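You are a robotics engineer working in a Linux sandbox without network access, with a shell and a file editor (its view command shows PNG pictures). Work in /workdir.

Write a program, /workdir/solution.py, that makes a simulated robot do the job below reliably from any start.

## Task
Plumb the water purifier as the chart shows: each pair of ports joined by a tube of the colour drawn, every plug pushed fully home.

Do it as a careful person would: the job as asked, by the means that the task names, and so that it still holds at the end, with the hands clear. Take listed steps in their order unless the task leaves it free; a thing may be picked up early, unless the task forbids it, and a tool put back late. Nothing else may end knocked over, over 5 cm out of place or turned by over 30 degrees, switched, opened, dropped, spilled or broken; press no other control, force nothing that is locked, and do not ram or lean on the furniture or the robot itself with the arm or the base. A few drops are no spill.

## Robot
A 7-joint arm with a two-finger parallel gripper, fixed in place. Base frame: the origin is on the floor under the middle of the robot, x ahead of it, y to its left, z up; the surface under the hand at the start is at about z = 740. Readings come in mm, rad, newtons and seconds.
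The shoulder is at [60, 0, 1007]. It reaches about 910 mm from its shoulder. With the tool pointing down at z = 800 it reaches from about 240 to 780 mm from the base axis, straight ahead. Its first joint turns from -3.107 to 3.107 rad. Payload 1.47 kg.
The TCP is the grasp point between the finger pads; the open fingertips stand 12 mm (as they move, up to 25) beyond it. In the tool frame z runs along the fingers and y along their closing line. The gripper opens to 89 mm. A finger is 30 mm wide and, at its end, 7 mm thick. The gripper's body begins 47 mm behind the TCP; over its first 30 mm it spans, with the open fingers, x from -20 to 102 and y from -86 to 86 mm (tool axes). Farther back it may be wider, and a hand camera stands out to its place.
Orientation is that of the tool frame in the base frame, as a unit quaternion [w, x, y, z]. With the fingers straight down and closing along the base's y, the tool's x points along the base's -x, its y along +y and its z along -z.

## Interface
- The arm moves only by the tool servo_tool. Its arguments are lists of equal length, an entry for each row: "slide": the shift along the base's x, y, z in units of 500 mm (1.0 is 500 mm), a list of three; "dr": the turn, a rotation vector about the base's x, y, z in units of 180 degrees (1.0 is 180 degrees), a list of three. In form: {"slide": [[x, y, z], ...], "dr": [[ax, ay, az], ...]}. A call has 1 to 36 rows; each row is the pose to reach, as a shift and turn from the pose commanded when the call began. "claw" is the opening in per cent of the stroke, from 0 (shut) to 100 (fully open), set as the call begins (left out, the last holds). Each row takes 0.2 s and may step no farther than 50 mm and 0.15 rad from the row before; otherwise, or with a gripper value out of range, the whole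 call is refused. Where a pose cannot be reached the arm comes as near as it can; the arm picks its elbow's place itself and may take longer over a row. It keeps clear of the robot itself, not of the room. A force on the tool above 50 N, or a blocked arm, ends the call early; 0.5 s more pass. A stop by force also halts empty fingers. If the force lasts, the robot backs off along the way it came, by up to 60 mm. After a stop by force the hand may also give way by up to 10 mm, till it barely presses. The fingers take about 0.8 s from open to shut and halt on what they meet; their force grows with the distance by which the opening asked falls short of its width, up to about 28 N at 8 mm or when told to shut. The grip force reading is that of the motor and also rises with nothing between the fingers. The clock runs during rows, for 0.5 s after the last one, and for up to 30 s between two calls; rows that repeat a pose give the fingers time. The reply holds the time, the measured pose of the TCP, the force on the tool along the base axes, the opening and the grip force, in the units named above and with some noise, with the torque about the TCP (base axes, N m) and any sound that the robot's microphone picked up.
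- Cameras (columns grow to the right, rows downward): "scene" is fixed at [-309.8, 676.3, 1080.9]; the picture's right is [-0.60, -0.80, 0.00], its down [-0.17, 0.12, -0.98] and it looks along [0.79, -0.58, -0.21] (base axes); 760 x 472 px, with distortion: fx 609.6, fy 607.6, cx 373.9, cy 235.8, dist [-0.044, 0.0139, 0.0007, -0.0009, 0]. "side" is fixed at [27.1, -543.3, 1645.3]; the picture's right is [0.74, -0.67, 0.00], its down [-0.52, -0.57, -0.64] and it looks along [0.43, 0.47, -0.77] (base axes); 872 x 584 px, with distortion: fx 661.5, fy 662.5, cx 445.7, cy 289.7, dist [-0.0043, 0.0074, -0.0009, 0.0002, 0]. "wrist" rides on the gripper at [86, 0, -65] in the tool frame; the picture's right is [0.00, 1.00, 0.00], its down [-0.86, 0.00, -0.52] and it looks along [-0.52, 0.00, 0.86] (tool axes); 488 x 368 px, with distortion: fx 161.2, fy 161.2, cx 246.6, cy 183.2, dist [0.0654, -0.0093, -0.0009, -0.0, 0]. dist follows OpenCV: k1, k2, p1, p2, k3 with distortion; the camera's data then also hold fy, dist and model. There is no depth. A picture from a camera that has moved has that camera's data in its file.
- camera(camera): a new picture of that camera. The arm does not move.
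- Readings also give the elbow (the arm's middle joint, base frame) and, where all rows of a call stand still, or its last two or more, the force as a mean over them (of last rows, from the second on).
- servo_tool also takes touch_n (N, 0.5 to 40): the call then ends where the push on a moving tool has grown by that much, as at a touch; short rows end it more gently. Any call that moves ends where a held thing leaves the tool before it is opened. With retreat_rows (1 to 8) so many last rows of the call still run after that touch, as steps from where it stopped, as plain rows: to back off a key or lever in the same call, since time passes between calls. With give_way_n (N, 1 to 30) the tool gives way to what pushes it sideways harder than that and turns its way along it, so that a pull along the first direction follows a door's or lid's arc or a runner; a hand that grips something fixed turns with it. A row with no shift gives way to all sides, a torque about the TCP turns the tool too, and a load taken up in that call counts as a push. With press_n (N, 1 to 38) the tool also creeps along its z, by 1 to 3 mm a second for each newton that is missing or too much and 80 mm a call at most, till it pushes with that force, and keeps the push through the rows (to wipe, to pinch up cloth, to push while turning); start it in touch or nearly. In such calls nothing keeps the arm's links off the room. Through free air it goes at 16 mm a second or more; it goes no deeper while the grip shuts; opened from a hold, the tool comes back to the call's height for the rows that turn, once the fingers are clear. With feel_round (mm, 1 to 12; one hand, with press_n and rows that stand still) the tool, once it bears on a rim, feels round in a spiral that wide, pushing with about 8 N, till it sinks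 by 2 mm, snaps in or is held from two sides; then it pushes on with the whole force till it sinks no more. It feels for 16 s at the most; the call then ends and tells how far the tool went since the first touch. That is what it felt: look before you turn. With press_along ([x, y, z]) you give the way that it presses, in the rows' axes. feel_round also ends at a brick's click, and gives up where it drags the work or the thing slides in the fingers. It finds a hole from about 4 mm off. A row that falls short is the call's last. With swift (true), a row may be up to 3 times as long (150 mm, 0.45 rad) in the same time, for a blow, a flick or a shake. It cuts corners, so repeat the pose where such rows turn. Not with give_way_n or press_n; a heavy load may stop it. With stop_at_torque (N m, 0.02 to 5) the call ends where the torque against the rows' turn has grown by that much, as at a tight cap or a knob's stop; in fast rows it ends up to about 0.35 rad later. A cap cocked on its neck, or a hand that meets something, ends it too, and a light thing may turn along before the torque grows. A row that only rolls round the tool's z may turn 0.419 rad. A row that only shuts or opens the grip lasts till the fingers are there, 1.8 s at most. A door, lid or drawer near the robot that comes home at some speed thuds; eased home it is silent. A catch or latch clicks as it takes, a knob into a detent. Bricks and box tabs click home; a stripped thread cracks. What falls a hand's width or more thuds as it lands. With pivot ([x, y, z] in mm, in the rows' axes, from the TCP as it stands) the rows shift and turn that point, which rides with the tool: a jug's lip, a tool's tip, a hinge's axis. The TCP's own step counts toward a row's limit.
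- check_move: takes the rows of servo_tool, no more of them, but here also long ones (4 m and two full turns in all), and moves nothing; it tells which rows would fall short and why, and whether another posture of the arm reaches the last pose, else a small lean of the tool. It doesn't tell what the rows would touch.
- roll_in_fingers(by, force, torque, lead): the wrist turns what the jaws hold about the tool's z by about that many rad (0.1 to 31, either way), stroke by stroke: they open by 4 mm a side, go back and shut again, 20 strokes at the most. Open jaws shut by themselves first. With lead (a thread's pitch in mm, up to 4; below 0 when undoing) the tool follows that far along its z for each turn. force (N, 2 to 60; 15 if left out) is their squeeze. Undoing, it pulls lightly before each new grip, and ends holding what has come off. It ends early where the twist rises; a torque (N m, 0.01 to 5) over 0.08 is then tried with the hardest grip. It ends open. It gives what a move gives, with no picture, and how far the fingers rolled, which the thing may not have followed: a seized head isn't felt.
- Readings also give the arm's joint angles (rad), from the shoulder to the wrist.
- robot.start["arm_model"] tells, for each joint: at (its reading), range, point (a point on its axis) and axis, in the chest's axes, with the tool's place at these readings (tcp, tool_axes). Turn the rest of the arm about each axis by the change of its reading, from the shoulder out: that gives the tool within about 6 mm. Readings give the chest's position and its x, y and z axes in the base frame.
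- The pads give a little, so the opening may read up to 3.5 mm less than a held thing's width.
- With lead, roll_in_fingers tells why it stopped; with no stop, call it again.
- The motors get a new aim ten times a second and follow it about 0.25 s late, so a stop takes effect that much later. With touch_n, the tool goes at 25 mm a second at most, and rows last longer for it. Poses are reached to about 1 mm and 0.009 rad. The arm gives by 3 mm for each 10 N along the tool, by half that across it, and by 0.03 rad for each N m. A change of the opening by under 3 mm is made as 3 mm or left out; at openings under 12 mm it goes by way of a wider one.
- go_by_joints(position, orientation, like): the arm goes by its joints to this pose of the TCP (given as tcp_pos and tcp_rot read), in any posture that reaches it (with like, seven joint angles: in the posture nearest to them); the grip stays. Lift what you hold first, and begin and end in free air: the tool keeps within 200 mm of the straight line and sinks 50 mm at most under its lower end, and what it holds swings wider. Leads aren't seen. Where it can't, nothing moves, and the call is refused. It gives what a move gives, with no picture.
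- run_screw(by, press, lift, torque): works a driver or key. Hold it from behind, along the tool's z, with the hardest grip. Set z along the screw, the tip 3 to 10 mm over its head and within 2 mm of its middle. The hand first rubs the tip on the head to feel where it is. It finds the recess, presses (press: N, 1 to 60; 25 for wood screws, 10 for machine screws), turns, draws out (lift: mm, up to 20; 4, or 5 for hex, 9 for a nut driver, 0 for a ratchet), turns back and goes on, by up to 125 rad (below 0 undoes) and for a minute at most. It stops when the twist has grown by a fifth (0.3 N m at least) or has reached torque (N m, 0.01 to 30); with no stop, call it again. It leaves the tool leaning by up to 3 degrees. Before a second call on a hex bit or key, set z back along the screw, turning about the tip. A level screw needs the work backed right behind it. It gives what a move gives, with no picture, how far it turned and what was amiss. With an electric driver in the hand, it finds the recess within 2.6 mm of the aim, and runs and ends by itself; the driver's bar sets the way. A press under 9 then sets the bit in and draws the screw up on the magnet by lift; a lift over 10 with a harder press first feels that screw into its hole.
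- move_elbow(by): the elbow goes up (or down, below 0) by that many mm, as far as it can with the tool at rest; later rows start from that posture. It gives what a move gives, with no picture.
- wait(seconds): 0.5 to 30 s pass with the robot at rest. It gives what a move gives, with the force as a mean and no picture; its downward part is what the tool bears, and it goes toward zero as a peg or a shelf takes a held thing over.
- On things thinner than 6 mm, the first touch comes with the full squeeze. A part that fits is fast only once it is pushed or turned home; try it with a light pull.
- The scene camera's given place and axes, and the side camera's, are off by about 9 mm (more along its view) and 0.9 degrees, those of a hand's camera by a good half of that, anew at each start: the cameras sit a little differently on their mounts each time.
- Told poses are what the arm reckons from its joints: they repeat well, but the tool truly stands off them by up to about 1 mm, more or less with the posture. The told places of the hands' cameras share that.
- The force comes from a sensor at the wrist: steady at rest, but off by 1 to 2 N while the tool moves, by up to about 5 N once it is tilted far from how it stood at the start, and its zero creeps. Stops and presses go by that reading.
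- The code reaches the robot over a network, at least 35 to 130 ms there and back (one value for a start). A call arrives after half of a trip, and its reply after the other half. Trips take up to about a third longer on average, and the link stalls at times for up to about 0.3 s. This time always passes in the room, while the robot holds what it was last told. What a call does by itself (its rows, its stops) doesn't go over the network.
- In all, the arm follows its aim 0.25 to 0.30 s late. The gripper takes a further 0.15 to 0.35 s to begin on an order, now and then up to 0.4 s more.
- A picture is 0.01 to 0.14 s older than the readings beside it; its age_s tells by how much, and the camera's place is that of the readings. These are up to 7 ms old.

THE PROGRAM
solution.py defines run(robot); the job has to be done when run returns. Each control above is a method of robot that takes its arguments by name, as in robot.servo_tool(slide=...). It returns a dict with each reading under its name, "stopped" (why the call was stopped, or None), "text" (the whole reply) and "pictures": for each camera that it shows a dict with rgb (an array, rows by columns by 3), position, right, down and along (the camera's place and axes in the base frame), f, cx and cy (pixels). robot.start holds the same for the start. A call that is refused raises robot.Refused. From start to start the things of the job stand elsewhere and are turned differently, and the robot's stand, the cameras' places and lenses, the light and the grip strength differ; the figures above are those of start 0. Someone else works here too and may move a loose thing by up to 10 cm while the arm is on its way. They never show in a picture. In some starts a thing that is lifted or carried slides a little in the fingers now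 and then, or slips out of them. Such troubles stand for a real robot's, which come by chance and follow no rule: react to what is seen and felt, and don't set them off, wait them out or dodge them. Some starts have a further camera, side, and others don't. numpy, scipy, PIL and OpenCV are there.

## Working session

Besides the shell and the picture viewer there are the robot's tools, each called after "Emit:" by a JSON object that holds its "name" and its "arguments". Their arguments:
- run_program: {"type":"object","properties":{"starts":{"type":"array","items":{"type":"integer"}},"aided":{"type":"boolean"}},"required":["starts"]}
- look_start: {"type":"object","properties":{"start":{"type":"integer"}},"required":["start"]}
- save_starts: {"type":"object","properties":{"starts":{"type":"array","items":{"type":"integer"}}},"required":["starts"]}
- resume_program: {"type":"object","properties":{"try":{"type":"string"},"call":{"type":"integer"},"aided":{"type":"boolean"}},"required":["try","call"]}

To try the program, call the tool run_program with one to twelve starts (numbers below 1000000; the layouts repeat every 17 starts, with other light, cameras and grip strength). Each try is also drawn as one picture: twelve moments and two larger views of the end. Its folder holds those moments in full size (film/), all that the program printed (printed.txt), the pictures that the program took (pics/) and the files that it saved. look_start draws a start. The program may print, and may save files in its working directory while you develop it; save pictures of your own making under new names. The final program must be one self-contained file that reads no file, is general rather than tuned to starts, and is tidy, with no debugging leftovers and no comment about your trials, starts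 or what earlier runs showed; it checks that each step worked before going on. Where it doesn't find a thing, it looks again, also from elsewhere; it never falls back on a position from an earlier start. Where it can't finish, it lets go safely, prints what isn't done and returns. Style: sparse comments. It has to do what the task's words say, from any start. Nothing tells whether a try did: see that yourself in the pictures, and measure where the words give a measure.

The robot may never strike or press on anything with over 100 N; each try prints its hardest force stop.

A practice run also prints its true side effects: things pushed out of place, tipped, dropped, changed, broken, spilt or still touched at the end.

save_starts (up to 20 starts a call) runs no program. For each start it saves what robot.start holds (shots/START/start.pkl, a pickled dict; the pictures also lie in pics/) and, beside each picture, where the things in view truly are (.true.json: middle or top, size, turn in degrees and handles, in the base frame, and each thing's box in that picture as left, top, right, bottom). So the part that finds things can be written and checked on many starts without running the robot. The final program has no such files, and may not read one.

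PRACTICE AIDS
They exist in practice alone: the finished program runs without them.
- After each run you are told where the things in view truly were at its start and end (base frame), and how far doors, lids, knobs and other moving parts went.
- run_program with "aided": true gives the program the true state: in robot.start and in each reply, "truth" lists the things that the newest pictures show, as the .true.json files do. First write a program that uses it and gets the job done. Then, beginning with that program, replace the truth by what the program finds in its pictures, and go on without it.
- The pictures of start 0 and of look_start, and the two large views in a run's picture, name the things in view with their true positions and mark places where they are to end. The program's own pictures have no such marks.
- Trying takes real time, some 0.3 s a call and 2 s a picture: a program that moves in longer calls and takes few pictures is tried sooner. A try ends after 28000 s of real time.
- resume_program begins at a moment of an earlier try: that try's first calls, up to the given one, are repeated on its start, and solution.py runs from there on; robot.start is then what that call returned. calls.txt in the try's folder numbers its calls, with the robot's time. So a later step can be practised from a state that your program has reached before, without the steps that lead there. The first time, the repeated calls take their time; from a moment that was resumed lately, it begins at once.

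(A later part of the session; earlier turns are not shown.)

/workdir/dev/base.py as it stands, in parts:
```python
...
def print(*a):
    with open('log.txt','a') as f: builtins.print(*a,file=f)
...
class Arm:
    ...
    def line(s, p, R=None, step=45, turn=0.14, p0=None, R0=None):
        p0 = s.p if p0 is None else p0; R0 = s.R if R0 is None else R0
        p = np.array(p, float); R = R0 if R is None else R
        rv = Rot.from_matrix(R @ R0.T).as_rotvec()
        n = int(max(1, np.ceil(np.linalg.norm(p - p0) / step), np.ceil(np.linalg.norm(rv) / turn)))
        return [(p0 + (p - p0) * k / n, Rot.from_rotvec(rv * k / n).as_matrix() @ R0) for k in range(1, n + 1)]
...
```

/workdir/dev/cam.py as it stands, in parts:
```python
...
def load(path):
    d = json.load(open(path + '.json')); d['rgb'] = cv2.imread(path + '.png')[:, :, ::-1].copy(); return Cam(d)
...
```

```bash
cd /workdir && ls dev tmp runs && cat dev/base.py dev/kin.py dev/e3.py
```

```text
dev:
base.py
cam.py
e1.py
e2.py
e3.py
kin.py

runs:
002_start0
003_start0
004_start0
005_start0
006_start0
007_start0
008_start0
009_start0
010_start0
011_start0
012_start0
013_start0

tmp:
a.png
b.png
last.sh
m_scene_0.png
m_scene_12.png
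m_scene_6.png
m_side_0.png
m_side_12.png
m_side_6.png
mm.py
mont.py
t.py
z.png
z.py
z1.png
z2.png
import numpy as np, cv2, pickle, time, builtins
def print(*a):
    with open('log.txt','a') as f: builtins.print(*a,file=f)
if __name__=='__main__': print=builtins.print
from scipy.spatial.transform import Rotation as Rot

def qmat(q):
    return Rot.from_quat([q[1], q[2], q[3], q[0]]).as_matrix()
def unit(v):
    v = np.asarray(v, float); return v / np.linalg.norm(v)
def frame(z, x):
    z = unit(z); x = np.asarray(x, float); x = unit(x - z * (x @ z))
    return np.column_stack([x, np.cross(z, x), z])
DOWN = frame([0, 0, -1], [-1, 0, 0])
def rot(axis, deg):
    return Rot.from_rotvec(unit(axis) * np.radians(deg)).as_matrix()

STD=['t','tcp_pos','tcp_rot','force','mean force','wrist_torque','gripper_width','finger_force','joint angles','elbow',"joints allow a turn about the tool's z of",'chest position','chest axes']
class Arm:
    def __init__(s, robot):
        s.r = robot; s.last = robot.start; s.n = 0
        s.p = np.array(s.last['tcp_pos'], float); s.R = qmat(s.last['tcp_rot'])
        s.log = []
    def sync(s):
        s.p = np.array(s.last['tcp_pos'], float); s.R = qmat(s.last['tcp_rot'])
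    def path(s, poses, claw=None, **kw):
        while poses:
            m=min([36]+[i for i,(p,R) in enumerate(poses) if Rot.from_matrix(R@s.R.T).magnitude()>2.4]); part, poses = poses[:m], poses[m:]
            sl = [((p - s.p) / 500).tolist() for p, R in part]
            dr = [(Rot.from_matrix(R @ s.R.T).as_rotvec() / np.pi).tolist() for p, R in part]
            if claw is not None: kw['claw'] = claw
            t=time.time()
            s.last = s.r.servo_tool(slide=sl, dr=dr, **kw)
            o=s.last
            s.p, s.R = part[-1]
            print('move', len(part), 't',o['t'], 'err', np.round(np.array(o['tcp_pos']) - s.p, 1), round(np.degrees(Rot.from_matrix(qmat(o['tcp_rot']) @ s.R.T).magnitude()),2), 'F', o['force'], o['wrist_torque'], [l[:150] for l in o['text'].split('\n') if l.split(':')[0] not in STD and not l.startswith('stopped')], 'q', np.round(o['joint angles'],2).tolist(), 'w', o['gripper_width'], o['finger_force'], o['stopped'], list(o.get('pictures', {})), round(time.time()-t,1))
            if o['stopped']:
                s.sync(); break
        return s.last
    def line(s, p, R=None, step=45, turn=0.14, p0=None, R0=None):
        p0 = s.p if p0 is None else p0; R0 = s.R if R0 is None else R0
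        p = np.array(p, float); R = R0 if R is None else R
        rv = Rot.from_matrix(R @ R0.T).as_rotvec()
        n = int(max(1, np.ceil(np.linalg.norm(p - p0) / step), np.ceil(np.linalg.norm(rv) / turn)))
        return [(p0 + (p - p0) * k / n, Rot.from_rotvec(rv * k / n).as_matrix() @ R0) for k in range(1, n + 1)]
    def go(s, p, R=None, step=45, turn=0.14, hold=0, **kw):
        l = s.line(p, R, step, turn)
        return s.path(l + [l[-1]] * hold, **kw)
    def claw(s, c, n=4):
        return s.path([(s.p, s.R)] * n, claw=c)
    def pic(s, cam='wrist', tag=''):
        t=time.time()
        o = s.r.camera(camera=cam)
        d = o['pictures'][cam]
        s.log.append(dict(cam=cam, tag=tag, pic={k: (np.array(v) if k=='rgb' else v) for k, v in d.items()}, p=s.last['tcp_pos'], q=s.last['tcp_rot'], w=s.last['gripper_width'], truth=o.get('truth')))
        print('pic', len(s.log)-1, cam, tag, round(time.time()-t,1))
        return d
    def save(s):
        pickle.dump(s.log, open('log.pkl', 'wb'))
def q_of(R):
    x,y,z,w = Rot.from_matrix(R).as_quat(); return [float(w),float(x),float(y),float(z)]
def joints(a, p, R, like=None):
    t=time.time()
    try:
        a.last = a.r.go_by_joints(position=[float(v) for v in p], orientation=q_of(R), **({} if like is None else dict(like=[float(v) for v in like])))
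    except a.r.Refused as e:
        print('refused', e); return False
    print('joints', a.last['t'], a.last['tcp_pos'], a.last['joint angles'], a.last['stopped'], round(time.time()-t,1))
    a.p=np.array(p,float); a.R=R
    return True
N = frame([0,0,-1],[1,0,0])

UP=np.array([0,0,1.])
def grip_pose(F, s, d, a=50, back=16, deep=6):
    s=unit(s); d=unit(np.asarray(d,float)-s*(s@np.asarray(d,float))); c,n=np.cos(np.radians(a)),np.sin(np.radians(a))
    R=frame(s*n+d*c, s*c-d*n)
    A=np.asarray(F,float)-back*s+deep*d
    return A-R@[-15,0,25],R
def jpath(a,k,p,R,seed,**kw):
    q0=np.array(a.last['joint angles']); q1,e=k.ik(p,R,seed,pull=0.2)
    n=int(np.abs(q1-q0).max()/0.07)+2
    return a.path([k.fk(q0+(q1-q0)*i/n)[:2] for i in range(1,n)]+[(np.array(p,float),R)],**kw)
def show(a,col,o=None):
    o=o or a.r.camera(camera='side')
    print([(t['name'],t['centre'],t.get('corners',[0]*4)[::2],t.get('yaw'),t.get('tilt')) for t in o['truth'] if col in t['name'] and abs(t['centre'][1]-a.p[1])<330])

CAM=np.array([91,0,-73.]); 
def look_pose(c,target,yaw=None):
    c=np.array(c,float); al=unit(np.array(target)-c)
    up=UP if yaw is None else rot(UP,yaw)@[1,0,0]
    dn=-unit(up-al*(up@al)); 
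    Rc=np.column_stack([np.cross(dn,al),dn,al]); T=np.array([[0,1,0],[-.8562,0,-.5166],[-.5166,0,.8562]]).T
    R=Rot.from_matrix(Rc@T.T).as_matrix()
    return c-R@CAM,R
def free_plug(a,col,A):
    T=a.r.camera(camera='side')['truth']; best=None
    for t in T:
        if t['name']==col+' tube' and t['top_z']>830:
            ends=[np.array(t['corners'][0]),np.array(t['corners'][2]),np.array(t['corners'][1])]
            e=max(ends,key=lambda v:np.linalg.norm(v[:2]-A[:2]))
    c=min([np.array(t['centre']) for t in T if t['name']==col+' tube plug'],key=lambda v:np.linalg.norm(v-e))
    print('free',c,e)
    return c,unit(c-e)
def carry_arch(a,A,B,s0,c0,R0,F_t,hB,n=22):
    # plug swings round A and over into the port
    r0=c0-A; psi0=np.arctan2(r0[1],r0[0]); rB=B-A; dpsi=(np.arctan2(rB[1],rB[0])-psi0+np.pi)%(2*np.pi)-np.pi
    p1,R1=grip_pose(B+[0,0,25],-UP,hB,50,15,9)
    ax=unit(np.cross(s0,-UP)); pitch=np.degrees(np.arccos(-s0[2]))
    Rv=rot(ax,pitch)@R0; yaw=Rot.from_matrix(R1@Rv.T).as_rotvec(degrees=True)[2]
    yaw+=360*round((2*np.degrees(dpsi)-yaw)/360); print('dpsi',np.degrees(dpsi),'yaw',yaw)
    F0=c0+5.5*s0; rr=np.linalg.norm((F0-A)[:2]); out=[]
    n=int(max(n,(abs(yaw)+pitch)/6.5))
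    for u in np.arange(1,n+1)/n:
        r=rr+(np.linalg.norm(rB[:2])-rr)*u; ps=psi0+dpsi*u
        F=np.array([A[0]+r*np.cos(ps),A[1]+r*np.sin(ps),F0[2]+(B[2]+60-F0[2])*u+50*np.sin(np.pi*u)])
        R=rot(UP,yaw*u)@rot(ax,pitch*u)@R0
        out.append((F-R@F_t,R))
    a.path(out); return p1,R1
class Kin:
    def __init__(s, start):
        m = start['arm_model']
        c = np.array(start['chest position'], float); A = np.array(start['chest axes'], float).T
        s.q0 = np.array(m['at']); s.lim = np.array(m['range'])
        s.pt = np.array(m['point']) @ A.T + c
        s.ax = np.array([unit(a) for a in m['axis']]) @ A.T
        s.tcp = A @ np.array(m['tcp']) + c
        s.R = Rot.from_matrix(A @ np.array(m['tool_axes']).T).as_matrix()
    def fk(s, q):
        Rs = Rot.from_rotvec(s.ax * (np.asarray(q) - s.q0)[:, None]).as_matrix()
        R = np.eye(3); t = np.zeros(3); pts = np.empty((7, 3)); axs = np.empty((7, 3))
        for i in range(7):
            pts[i] = R @ s.pt[i] + t; axs[i] = R @ s.ax[i]
            R = R @ Rs[i]; t = pts[i] - R @ s.pt[i]
        return R @ s.tcp + t, R @ s.R, pts, axs
    def ik(s, p, R, q, iters=60, pull=0.1):
        q = np.array(q, float)
        for i in range(iters):
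            p1, R1, pts, axs = s.fk(q)
            e = np.r_[(p - p1) / 300, Rot.from_matrix(R @ R1.T).as_rotvec()]
            J = np.vstack([np.cross(axs, p1 - pts).T / 300, axs.T])
            Ji = J.T @ np.linalg.inv(J @ J.T + 1e-4 * np.eye(6))
            n = np.zeros(7); n[2] = -q[2] * pull * (i < iters - 8)
            dq = Ji @ e + n - Ji @ (J @ n)
            q = np.clip(q + dq * min(1, 0.4 / (np.abs(dq).max() + 1e-9)), s.lim[:, 0] + 0.03, s.lim[:, 1] - 0.03)
        return q, np.linalg.norm(e)
def run(robot):
    a = Arm(robot); k=Kin(robot.start)
    B=np.array([544.5,-111,806.9])
    for off,ax,an in [((0,0),[1,0,0],0),((2,0),[1,0,0],0),((3.2,0),[1,0,0],0),((0,-3),[1,0,0],0),((0,4.5),[1,0,0],0),((0,0),[1,0,0],10),((0,0),[0,1,0],18)]:
        s=rot(ax,an)@-UP
        p,R=grip_pose(B+[off[0],off[1],4]-15*s,s,[0,-1,0],50,15,9)
        a.go(p,R)
        o=a.path([(p-[0,0,2*i],R) for i in range(1,8)],touch_n=5); print('TEST',off,an,np.round(np.array(o['tcp_pos'])-p+[0,0,4],1))
        if off==(0,4.5):
            o=a.path([(a.p,a.R)]*6,press_n=18,press_along=[0,0,-1],feel_round=6);  print('FEEL',np.round(np.array(o['tcp_pos'])-p+[0,0,4],1),o['stopped'])
            a.path([(a.p,a.R)]*5,press_n=1,press_along=[0,0,-1]); a.sync()
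        a.go(a.p+[0,0,16]); a.sync()
    show(a,'blue')
```

```bash
cd /workdir && cat dev/cam.py tmp/last.sh tmp/mm.py tmp/z.py; nproc; free -m; python3 -c "import cv2, scipy, numpy; print(cv2.__version__, scipy.__version__, numpy.__version__)"; python3 --version
```

```text
import numpy as np, cv2, pickle, json
class Cam:
    def __init__(s, d):
        s.c = np.array(d['position'], float)
        s.R = np.column_stack([d['right'], d['down'], d['along']]).astype(float)
        s.K = np.array([[d['f'], 0, d['cx']], [0, d.get('fy', d['f']), d['cy']], [0, 0, 1.]])
        s.d = np.array(d.get('dist', [0]*5), float); s.rgb = d.get('rgb')
    def proj(s, P):
        P = np.asarray(P, float); q = (P - s.c) @ s.R
        x = q[..., 0] / q[..., 2]; y = q[..., 1] / q[..., 2]; r = x*x + y*y
        k1, k2, p1, p2, k3 = s.d; g = 1 + r*(k1 + r*(k2 + r*k3))
        return np.stack([s.K[0,0]*(x*g + 2*p1*x*y + p2*(r+2*x*x)) + s.K[0,2], s.K[1,1]*(y*g + p1*(r+2*y*y) + 2*p2*x*y) + s.K[1,2]], -1)
    def ray(s, uv):
        uv = np.asarray(uv, float)
        n = cv2.undistortPointsIter(uv.reshape(-1,1,2), s.K, s.d, None, None, (3, 30, 1e-6)).reshape(uv.shape)
        r = np.concatenate([n, np.ones(n.shape[:-1]+(1,))], -1) @ s.R.T
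        return r / np.linalg.norm(r, axis=-1, keepdims=True)
    def at(s, uv, z):
        r = s.ray(uv); return s.c + r * ((z - s.c[2]) / r[..., 2:3])
    def ortho(s, x0, x1, y0, y1, z, res=0.5):
        X, Y = np.meshgrid(np.arange(x1, x0, -res), np.arange(y1, y0, -res), indexing='ij')
        uv = s.proj(np.stack([X, Y, np.full_like(X, z)], -1)).astype(np.float32)
        return cv2.remap(s.rgb, uv[..., 0], uv[..., 1], cv2.INTER_CUBIC)
def load(path):
    d = json.load(open(path + '.json')); d['rgb'] = cv2.imread(path + '.png')[:, :, ::-1].copy(); return Cam(d)
def tri(obs):
    A = np.zeros((3,3)); b = np.zeros(3)
    for c, uv in obs:
        r = c.ray(uv); M = np.eye(3) - np.outer(r, r); A += M; b += M @ c.c
    return np.linalg.solve(A, b)
R=$(ls -d runs/* | tail -1); echo $R; cut -c1-420 $R/log.txt | sed 's/ q \[[^]]*\]//; s/ \[\] / /g; s/ None / /' | sed "s/'stops so far[^']*'//" | grep -v '^pic'
python3 - $R <<'E'
import cv2,sys,glob,numpy as np
fs=[f for f in sorted(glob.glob(sys.argv[1]+'/pics/*wrist.png')) if '000_' not in f]
ims=[cv2.resize(cv2.imread(f)[110:330,145:345],None,fx=2,fy=2,interpolation=cv2.INTER_CUBIC) for f in fs]
for i,f in zip(ims,fs): cv2.putText(i,f[-13:-10],(5,18),0,0.6,(0,0,255),2)
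while len(ims)%4: ims.append(0*ims[0])
cv2.imwrite('tmp/b.png',np.vstack([np.hstack(ims[k:k+4]) for k in range(0,len(ims),4)]))
E
date
import cv2,sys,numpy as np,glob,os
# mm.py out cols scale files...
out,cols,s=sys.argv[1],int(sys.argv[2]),float(sys.argv[3])
ims=[]
for f in sys.argv[4:]:
    im=cv2.imread(f); im=cv2.resize(im,None,fx=s,fy=s,interpolation=cv2.INTER_CUBIC if s>1 else cv2.INTER_AREA)
    cv2.putText(im,os.path.basename(f)[:-4],(5,18),0,0.6,(0,0,255),2); ims.append(im)
h=max(i.shape[0] for i in ims); w=max(i.shape[1] for i in ims)
rows=-(-len(ims)//cols); o=np.zeros((rows*h,cols*w,3),np.uint8)
for k,i in enumerate(ims): o[k//cols*h:k//cols*h+i.shape[0],k%cols*w:k%cols*w+i.shape[1]]=i
cv2.imwrite(out,o)
import cv2,sys
im=cv2.imread(sys.argv[1]); x0,y0,x1,y1,s=map(int,sys.argv[2:7])
cv2.imwrite(sys.argv[7] if len(sys.argv)>7 else 'tmp/z.png',cv2.resize(im[y0:y1,x0:x1],None,fx=s,fy=s,interpolation=cv2.INTER_CUBIC))
2
               total        used        free      shared  buff/cache   available
Mem:            3984         205        3877          13          48        3779
Swap:              0           0           0
4.12.0 1.16.1 2.3.5
Python 3.13.15
```

Emit:
{"name": "resume_program", "arguments": {"try": "runs/012_start0", "call": 70, "aided": true}}

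```text
start 0: the program ran to its end; ended at 133 s after 24 calls; force stops 0; side effects: purifier plug taste in is still touched; picture: runs/014_start0/film.png
truly, at the start (base frame, mm): red tube middle [455.0, 270.0, 745.0]; red tube plug middle [331.0, 270.0, 747.0], turned -90.0 degrees; red tube plug middle [579.0, 270.0, 747.0], turned -90.0 degrees; white tube middle [443.0, -273.0, 749.0]; white tube plug middle [320.0, -291.0, 747.0], turned 99.0 degrees; white tube plug middle [564.0, -245.0, 747.0], turned 85.0 degrees; white tube middle [524.0, 342.0, 745.0]; white tube plug middle [401.0, 321.0, 747.0], turned -81.0 degrees; white tube plug middle [647.0, 364.0, 747.0], turned -80.0 degrees; white tube middle [409.0, 348.0, 747.0]; white tube plug middle [288.0, 317.0, 747.0], turned -76.0 degrees; white tube plug middle [529.0, 381.0, 747.0], turned -74.0 degrees; blue tube middle [449.0, -329.0, 745.0]; blue tube plug middle [324.0, -334.0, 747.0], turned -88.0 degrees; blue tube plug middle [573.0, -325.0, 747.0], turned -88.0 degrees; blue tube middle [478.0, 371.0, 746.0]
truly, at the end (base frame, mm): red tube middle [455.0, 270.0, 745.0]; red tube plug middle [331.0, 270.0, 747.0], turned -90.0 degrees; red tube plug middle [579.0, 270.0, 747.0], turned -90.0 degrees; white tube middle [443.0, -273.0, 749.0]; white tube plug middle [320.0, -291.0, 747.0], turned 99.0 degrees; white tube plug middle [564.0, -245.0, 747.0], turned 85.0 degrees; white tube middle [524.0, 342.0, 745.0]; white tube plug middle [401.0, 321.0, 747.0], turned -81.0 degrees; white tube plug middle [647.0, 364.0, 747.0], turned -80.0 degrees; white tube middle [409.0, 348.0, 747.0]; white tube plug middle [288.0, 317.0, 747.0], turned -76.0 degrees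; white tube plug middle [529.0, 381.0, 747.0], turned -74.0 degrees; blue tube middle [514.0, -117.0, 889.0]; blue tube plug middle [474.0, -110.0, 812.0], turned 180.0 degrees; blue tube plug middle [550.0, -111.0, 839.0], turned -51.0 degrees; blue tube middle [478.0, 371.0, 746.0]
```

View /workdir/start0/pics/000_side.png

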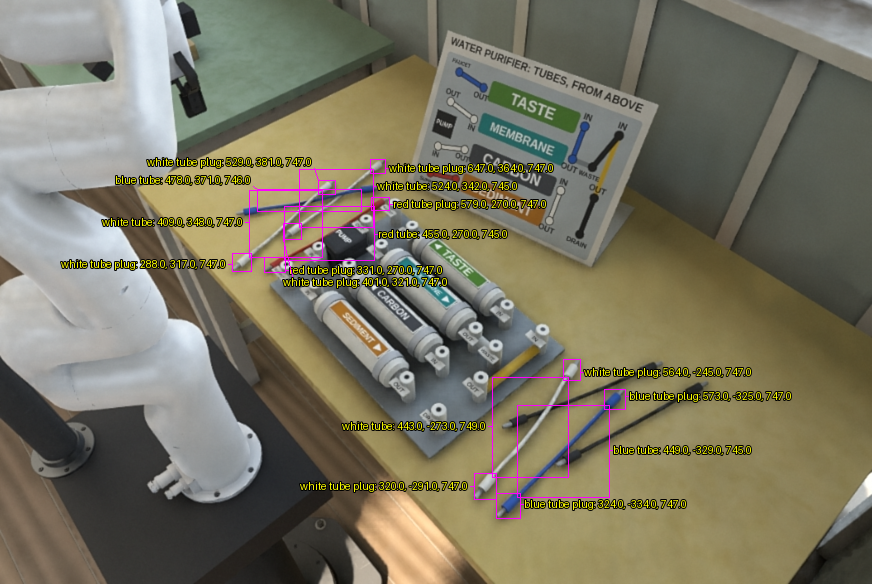

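```bash
cd /workdir && cut -c1-420 runs/014_start0/log.txt | sed 's/ q \[[^]]*\]//'
```

```text
move 1 t 100.3 err [ 0.2 -0.5  0.3] 0.24 F [0.1, 0.0, -0.2] [-0.03, -0.01, 0.02] ['stops so far: 1, the hardest at 50 N'] w 14.1 27.8 None [] 3.3
move 7 t 102.4 err [-0.3 -0.9  5.3] 0.15 F [-0.3, -0.2, 0.4] [-0.03, 0.0, 0.03] ['stops so far: 1, the hardest at 50 N'] w 14.1 28.3 stopped in row 7: the force on the tool changed by as much as was asked; the commanded pose now lies on the row's line, as far along as the tool got [] 8.3
TEST (0, 0) 0 [-0.3 -0.9 -4.7]
move 1 t 103.2 err [0.6 0.4 0.4] 0.16 F [-0.1, 0.0, -0.1] [-0.05, -0.05, 0.05] ['stops so far: 1, the hardest at 50 N'] w 14.1 27.7 None [] 3.6
move 1 t 104.0 err [-0.4  0.  -0. ] 0.15 F [0.1, -0.4, 0.0] [0.02, -0.02, 0.03] ['stops so far: 1, the hardest at 50 N'] w 14.1 28.3 None [] 4.5
move 7 t 105.7 err [-0.6 -0.2  8.1] 0.15 F [-0.5, -0.1, 0.4] [0.02, -0.02, 0.05] ['stops so far: 1, the hardest at 50 N'] w 14.1 27.9 stopped in row 5: the force on the tool changed by as much as was asked; the commanded pose now lies on the row's line, as far along as the tool got [] 8.0
TEST (2, 0) 0 [-0.6 -0.2 -1.9]
move 1 t 106.5 err [0.2 0.5 0.1] 0.0 F [0.3, -0.3, -0.3] [-0.02, 0.01, 0.0] ['stops so far: 1, the hardest at 50 N'] w 14.1 28.1 None [] 3.6
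move 1 t 107.3 err [-0.2 -0.4  0.4] 0.15 F [0.0, -0.3, -0.3] [-0.01, -0.03, 0.04] ['stops so far: 1, the hardest at 50 N'] w 14.1 27.9 None [] 3.6
move 7 t 109.0 err [-0.2 -0.2  8.8] 0.15 F [-0.6, 0.1, 0.4] [-0.03, 0.0, 0.02] ['stops so far: 1, the hardest at 50 N'] w 14.1 27.7 stopped in row 5: the force on the tool changed by as much as was asked; the commanded pose now lies on the row's line, as far along as the tool got [] 8.1
TEST (3.2, 0) 0 [-0.2 -0.2 -1.2]
move 1 t 109.8 err [0.2 0.2 0.1] 0.0 F [0.2, 0.2, -0.1] [-0.06, 0.01, 0.01] ['stops so far: 1, the hardest at 50 N'] w 14.1 28.2 None [] 3.5
move 1 t 110.6 err [-0.5  0.1 -0.3] 0.4 F [-0.1, 0.2, -0.4] [-0.07, -0.02, 0.04] ['stops so far: 1, the hardest at 50 N'] w 14.1 27.7 None [] 3.5
move 7 t 112.4 err [0.4 0.5 7.9] 0.37 F [-0.4, 0.8, 0.8] [-0.03, -0.01, 0.02] ['stops so far: 1, the hardest at 50 N'] w 14.1 28.0 stopped in row 6: the force on the tool changed by as much as was asked; the commanded pose now lies on the row's line, as far along as the tool got [] 8.9
TEST (0, -3) 0 [ 0.4  0.5 -2.1]
move 1 t 113.2 err [-0.9 -0.9 -1.3] 0.11 F [0.2, -0.2, -0.3] [-0.03, 0.0, 0.01] ['stops so far: 1, the hardest at 50 N'] w 14.1 27.6 None [] 3.8
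move 1 t 114.0 err [0.  0.5 0.1] 0.47 F [0.0, -0.2, 0.0] [0.01, -0.03, 0.04] ['stops so far: 1, the hardest at 50 N'] w 14.1 27.7 None [] 3.5
move 7 t 115.8 err [0.5 0.6 9.3] 0.47 F [0.1, 0.0, 0.5] [0.0, -0.02, 0.03] ['stops so far: 1, the hardest at 50 N'] w 14.1 27.7 stopped in row 6: the force on the tool changed by as much as was asked; the commanded pose now lies on the row's line, as far along as the tool got [] 7.1
TEST (0, 4.5) 0 [ 0.5  0.6 -0.7]
move 6 t 123.0 err [ -0.5  -4.3 -11.3] 3.6 F [0.6, 0.1, 0.3] [0.0, -0.01, 0.02] ['the tool went since the first touch: [-0.6, -4.6, -10.9]', 'stops so far: 1, the hardest at 50 N'] w 14.1 28.1 stopped in row 6: it sank and bears again, or is held from two sides; the commanded pose is now the measured one [] 32.7
FEEL [  0.   -3.7 -12. ] stopped in row 6: it sank and bears again, or is held from two sides; the commanded pose is now the measured one
move 5 t 124.6 err [0. 0. 0.] 0.16 F [0.3, -0.1, 0.2] [-0.05, 0.02, 0.0] ['stops so far: 1, the hardest at 50 N'] w 14.1 27.6 None [] 5.8
move 1 t 125.4 err [-0.5 -0.7 -0.6] 0.23 F [-0.2, -0.4, -0.1] [0.02, -0.04, 0.06] ['stops so far: 1, the hardest at 50 N'] w 14.1 27.6 None [] 3.5
move 2 t 126.4 err [1.  0.6 0.8] 0.47 F [0.0, 0.3, -0.1] [-0.06, -0.04, 0.01] ['stops so far: 1, the hardest at 50 N'] w 14.1 28.2 None [] 5.5
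move 7 t 128.4 err [ 0.5 -1.2  6.3] 0.36 F [-1.0, -2.2, 1.0] [-0.08, 0.04, 0.0] ['stops so far: 1, the hardest at 50 N'] w 14.1 27.8 stopped in row 7: the force on the tool changed by as much as was asked; the commanded pose now lies on the row's line, as far along as the tool got [] 9.8
TEST (0, 0) 10 [ 0.5 -1.2 -3.7]
move 1 t 129.2 err [0.6 1.6 0.3] 0.58 F [-0.1, -0.3, 0.1] [0.01, -0.06, 0.05] ['stops so far: 1, the hardest at 50 N'] w 14.1 27.8 None [] 3.7
move 3 t 130.4 err [-0.1 -0.2 -0.6] 0.17 F [-0.1, -0.4, -0.4] [-0.02, -0.01, 0.02] ['stops so far: 1, the hardest at 50 N'] w 14.1 28.3 None [] 6.1
move 7 t 132.2 err [-0.6 -1.5  6.3] 0.06 F [-0.2, -0.2, 1.6] [-0.09, 0.04, 0.0] ['stops so far: 1, the hardest at 50 N'] w 14.1 27.7 stopped in row 6: the force on the tool changed by as much as was asked; the commanded pose now lies on the row's line, as far along as the tool got [] 9.0
TEST (0, 0) 18 [-0.6 -1.5 -3.7]
move 1 t 133.0 err [-0.6  1.4 -0.2] 0.11 F [-0.2, -0.3, -1.1] [-0.07, 0.02, 0.0] ['stops so far: 1, the hardest at 50 N'] w 14.1 27.4 None [] 3.8
[('blue tube', [514.0, -117.0, 889.0], [[474.0, -109.0, 837.0], [560.0, -116.0, 892.0]], None, None), ('blue tube plug', [474.0, -110.0, 812.0], [0, 0], 180.0, 1), ('blue tube plug', [550.0, -111.0, 839.0], [0, 0], -51.0, 18)]
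```

```bash
cd /workdir
for r in 004 008 012; do echo $r; grep -o -E "^(move|joints) [0-9.]+ | q \[[^]]*\]" runs/${r}_start0/log.txt | paste - - | cut -c1-80 | awk 'NR%2==1' | head -16; done
python3 - <<'E'
import pickle,numpy as np,json
for s in range(17):
    d=pickle.load(open(f'shots/{s}/start.pkl','rb'))
    print(s,d['tcp_pos'],np.round(d['tcp_rot'],2),np.round(d['joint angles'],2),list(d['pictures']))
print(d['arm_model'])
E
```

```text
004
008
move 30 	 q [-0.43, 0.1, 0.25, 1.87, -0.63, 1.62, 0.51]
move 7 	 q [-0.31, 0.1, 0.41, 2.35, -0.91, 1.02, -0.84]
move 3 	 q [-0.31, 0.11, 0.41, 2.35, -0.92, 1.01, -0.83]
move 3 	 q [-0.31, 0.12, 0.41, 2.36, -0.93, 1.01, -0.82]
move 3 	 q [-0.31, 0.13, 0.41, 2.36, -0.94, 1.0, -0.8]
move 3 	 q [-0.31, 0.14, 0.4, 2.35, -0.95, 1.0, -0.79]
move 3 	 q [-0.3, 0.15, 0.4, 2.35, -0.96, 1.01, -0.78]
move 3 	 q [-0.3, 0.17, 0.4, 2.35, -0.97, 1.0, -0.77]
move 3 	 q [-0.3, 0.17, 0.4, 2.35, -0.97, 1.01, -0.76]
move 3 	 q [-0.3, 0.18, 0.4, 2.35, -0.98, 1.01, -0.75]
012
move 3 	 q [-0.87, -0.15, 0.47, 2.33, -0.46, 1.22, 2.2]
move 1 	 q [-0.88, -0.13, 0.44, 2.4, -0.43, 1.11, 2.24]
move 19 	 q [-0.47, 0.27, 0.59, 2.06, -0.94, 1.18, -0.92]
move 1 	 q [-0.44, 0.36, 0.56, 2.08, -1.02, 1.13, -0.83]
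0 [305.4, 376.0, 1068.9] [0. 0. 1. 0.] [ 0.98 -0.1   0.02  1.86  0.    1.38 -2.15] ['scene', 'wrist', 'side']
1 [392.8, 0.2, 1062.1] [ 0.  0.  1. -0.] [ 1.31 -0.93 -0.82  2.18 -0.63  1.67 -2.48] ['scene', 'wrist', 'side']
2 [246.3, 262.4, 1008.4] [0. 0. 1. 0.] [ 0.93 -0.53  0.02  2.42  0.01  1.26 -2.2 ] ['scene', 'wrist', 'side']
3 [471.9, 246.4, 1096.4] [0. 0. 1. 0.] [ 0.52  0.01  0.01  1.66  0.    1.47 -2.6 ] ['scene', 'wrist', 'side']
4 [407.8, 333.6, 1002.4] [ 0. -0.  1.  0.] [ 0.76  0.02  0.    1.92  0.    1.21 -2.38] ['scene', 'wrist', 'side']
5 [462.1, 12.2, 1007.4] [ 0. -0.  1. -0.] [ 1.15 -0.47 -0.95  2.17 -0.4   1.28 -2.77] ['scene', 'wrist', 'side']
6 [437.2, -117.9, 1099.5] [0. 0. 1. 0.] [-0.61 -0.29  0.25  1.95  0.07  1.48  2.77] ['scene', 'wrist', 'side']
7 [482.8, -99.6, 1013.8] [0. 0. 1. 0.] [-0.96 -0.19  0.68  2.06  0.12  1.23  2.81] ['scene', 'wrist', 'side']
8 [477.3, -203.9, 1072.4] [-0.  0.  1.  0.] [-0.48 -0.05  0.02  1.79  0.    1.4   2.69] ['scene', 'wrist', 'side']
9 [422.1, -236.6, 1031.8] [0. 0. 1. 0.] [-0.62 -0.16  0.04  2.02  0.    1.27  2.56] ['scene', 'wrist', 'side']
10 [443.9, -130.8, 1062.4] [0. 0. 1. 0.] [-0.78 -0.27  0.39  2.03  0.1   1.37  2.72] ['scene', 'wrist', 'side']
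11 [369.6, -146.7, 1107.4] [0. 0. 1. 0.] [-1.65 -0.76  0.76  2.04  0.5   1.69  2.17] ['scene', 'wrist', 'side']
12 [366.4, 137.9, 1109.7] [0. 0. 1. 0.] [ 1.2  -0.58 -0.54  2.06 -0.29  1.59 -2.41] ['scene', 'wrist', 'side']
13 [377.0, 348.7, 1015.7] [0. 0. 1. 0.] [ 0.79 -0.02  0.04  1.92  0.    1.24 -2.31] ['scene', 'wrist', 'side']
14 [432.6, -164.7, 1044.3] [0. 0. 1. 0.] [-0.74 -0.26  0.29  2.07  0.08  1.31  2.66] ['scene', 'wrist', 'side']
15 [534.2, 1.8, 1028.4] [0. 0. 1. 0.] [-1.8  -0.83  1.31  1.82  0.8   1.59  2.54] ['scene', 'wrist', 'side']
16 [387.6, 56.8, 1074.7] [-0.  0.  1.  0.] [ 1.34 -0.81 -0.76  2.16 -0.52  1.62 -2.42] ['scene', 'wrist', 'side']
{'at': [1.33605, -0.80966, -0.76044, 2.16089, -0.52255, 1.62351, -2.41623], 'range': [[-3.05433, 3.05433], [-2.02458, 2.05949], [-3.05433, 3.05433], [-0.05236, 3.15905], [-3.05433, 3.05433], [-1.65806, 3.10669], [-3.05433, 3.05433]], 'point': [[60.0, 0.0, 0.0], [60.0, 0.0, 0.0], [10.6, -206.3, 202.1], [51.9, -189.2, 229.6], [331.0, 6.4, 314.5], [331.0, 6.4, 314.5], [387.7, 56.8, 217.5]], 'axis': [[0.0, 0.0, 1.0], [-0.9726, 0.2327, 0.0], [-0.1685, -0.7042, 0.6897], [-0.5941, 0.6309, 0.499], [0.7473, 0.6624, 0.0521], [-0.6634, 0.7483, 0.0007], [-0.0009, 0.0002, -1.0]], 'slides': [False, False, False, False, False, False, False], 'tcp': [387.6, 56.8, 67.7], 'tool_axes': [[-1.0, 0.0, 0.0009], [0.0, 1.0, 0.0002], [-0.0009, 0.0002, -1.0]]}grep: runs/004_start0/log.txt: No such file or directory
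```

```bash
cd /workdir && python3 - <<'E'
import json,glob
for s in (0,9):
  seen=set()
  for f in sorted(glob.glob(f'shots/{s}/pics/*.true.json')):
    T=json.load(open(f))
    T=T if isinstance(T,list) else T.get('things',T)
    for t in T:
        k=(t['name'],tuple(t.get('centre',[])))
        if k in seen or 'tube' in t['name']: continue
        seen.add(k); print(s,{a:b for a,b in t.items() if a!='box'})
print(T[:2])
E
```

```text
[{'name': 'red tube', 'centre': [653.0, 230.0, 745.0], 'corners': [[751.0, 271.0, 747.0], [553.0, 196.0, 747.0], [553.0, 196.0, 747.0], [751.0, 271.0, 747.0]], 'top_z': 747.0, 'box': [414, 217, 418, 239]}, {'name': 'red tube plug', 'centre': [536.0, 190.0, 747.0], 'size': [14.0, 14.0, 41.0], 'yaw': -72.0, 'tilt': 90, 'foot_top_z': [737.0, 757.0]}]
```

```bash
cd /workdir && ls runs/004_start0 runs/004_start0/pics && python3 - <<'E'
import pickle,numpy as np
L=pickle.load(open('runs/004_start0/log.pkl','rb'))
for i,l in enumerate(L): print(i,l['cam'],l['tag'],l['p'],np.round(l['pic']['position']),np.round(l['pic']['along'],2),np.round(l['pic']['down'],2))
print({k:v for k,v in L[0]['pic'].items() if k!='rgb'})
E
cat tmp/t.py | head -70
python3 - <<'E'
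import json,glob,numpy as np,cv2
ims=[]
for s in range(17):
    im=np.full((300,520,3),(90,180,200),np.uint8); P=lambda p:(int((520-p[1])/2),int((800-p[0])/2))
    for f in sorted(glob.glob(f'/workdir/shots/{s}/pics/*.true.json')):
        for t in json.load(open(f)):
            c={'red':(0,0,220),'white':(255,255,255),'blue':(220,60,0),'black':(0,0,0)}[t['name'].split()[0]]
            if 'plug' in t['name']: cv2.circle(im,P(t['centre']),4,c,-1)
            else: cv2.line(im,P(t['corners'][0]),P(t['corners'][2]),c,2)
    cv2.putText(im,str(s),(240,30),0,0.8,(0,0,0),2); cv2.line(im,P((245,500)),P((245,-500)),(0,0,0),1)
    ims.append(im[10:295])
ims.append(0*ims[0])
cv2.imwrite('/workdir/tmp/a.png',np.vstack([np.hstack(ims[k:k+3]) for k in range(0,18,3)]))
E
```

```text
runs/004_start0:
calls.txt
film
film.png
log.pkl
pics
printed.txt
solution.py

runs/004_start0/pics:
000_scene.json
000_scene.png
000_side.json
000_side.png
000_wrist.json
000_wrist.png
003_scene.json
003_scene.png
005_scene.json
005_scene.png
007_scene.json
007_scene.png
009_scene.json
009_scene.png
011_scene.json
011_scene.png
014_wrist.json
014_wrist.png
017_wrist.json
017_wrist.png
019_wrist.json
019_wrist.png
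021_wrist.json
021_wrist.png
024_wrist.json
024_wrist.png
026_wrist.json
026_wrist.png
028_wrist.json
028_wrist.png
031_wrist.json
031_wrist.png
033_wrist.json
033_wrist.png
0 scene  [19.7, 435.1, 959.7] [-310.  676. 1081.] [ 0.79 -0.58 -0.21] [-0.17  0.12 -0.98]
1 scene  [19.5, 435.1, 959.9] [-310.  676. 1081.] [ 0.79 -0.58 -0.21] [-0.17  0.12 -0.98]
2 scene  [19.5, 435.2, 960.0] [-310.  676. 1081.] [ 0.79 -0.58 -0.21] [-0.17  0.12 -0.98]
3 scene  [19.7, 435.1, 959.6] [-310.  676. 1081.] [ 0.79 -0.58 -0.21] [-0.17  0.12 -0.98]
4 scene  [19.7, 435.1, 959.7] [-310.  676. 1081.] [ 0.79 -0.58 -0.21] [-0.17  0.12 -0.98]
5 wrist  [360.4, -0.2, 1000.1] [4.110e+02 1.000e+00 1.095e+03] [-0.11  0.   -0.99] [-0.99 -0.    0.11]
6 wrist  [360.4, -0.4, 1000.0] [4.110e+02 1.000e+00 1.095e+03] [-0.11  0.   -0.99] [-0.99 -0.    0.11]
7 wrist  [329.9, 170.1, 899.6] [380. 171. 995.] [-0.11  0.   -0.99] [-0.99  0.    0.11]
8 wrist  [400.4, 169.8, 899.8] [450. 170. 995.] [-0.11  0.   -0.99] [-0.99  0.    0.11]
9 wrist  [400.5, -139.9, 899.7] [ 451. -139.  995.] [-0.11  0.   -0.99] [-0.99  0.    0.11]
10 wrist  [330.8, -140.1, 900.1] [ 381. -140.  996.] [-0.11  0.   -0.99] [-0.99  0.    0.11]
11 wrist  [400.4, -39.9, 929.7] [ 439.   31. 1002.] [-0.22 -0.38 -0.9 ] [-0.45 -0.78  0.44]
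12 wrist  [400.3, 60.4, 930.0] [ 440.   -8. 1002.] [-0.22  0.38 -0.9 ] [-0.44  0.78  0.44]
13 wrist  [400.2, 4.3, 929.7] [ 374.    3. 1035.] [ 0.58 -0.   -0.82] [-0.81  0.07 -0.58]
{'position': array([-309.8,  676.3, 1080.9]), 'right': array([-0.5955, -0.8034,  0.    ]), 'down': array([-0.1672,  0.1239, -0.9781]), 'along': array([ 0.7858, -0.5824, -0.2082]), 'f': 609.6, 'cx': 373.9, 'cy': 235.8, 'fy': 607.6, 'dist': array([-0.044 ,  0.0139,  0.0007, -0.0009,  0.    ]), 'model': 'radial', 'age_s': 0.031}
exec(open('dev/base.py').read()); exec(open('dev/cam.py').read())
import glob
def cal(c):
    c.c=c.c+c.R@[-.97,-.92,-9.8]; c.R=c.R@Rot.from_rotvec([.0055,-.0106,-.0105]).as_matrix(); return c
c=cal(load('runs/007_start0/pics/007_wrist'))
im=c.ortho(295,355,-355,-275,747,0.1)
for x in range(300,355,5): cv2.line(im,(0,int((355-x)*10)),(30,int((355-x)*10)),(255,0,0),1); cv2.putText(im,str(x),(35,int((355-x)*10)+4),0,.4,(255,0,0))
for y in range(-350,-275,5): cv2.line(im,(int((-275-y)*10),0),(int((-275-y)*10),30),(255,0,0),1); cv2.putText(im,str(-y),(int((-275-y)*10)-10,45),0,.4,(255,0,0))
cv2.imwrite('tmp/a.png',im[:,:,::-1])Traceback (most recent call last):
  File "<stdin>", line 7, in <module>
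TypeError: string indices must be integers, not 'str'
```

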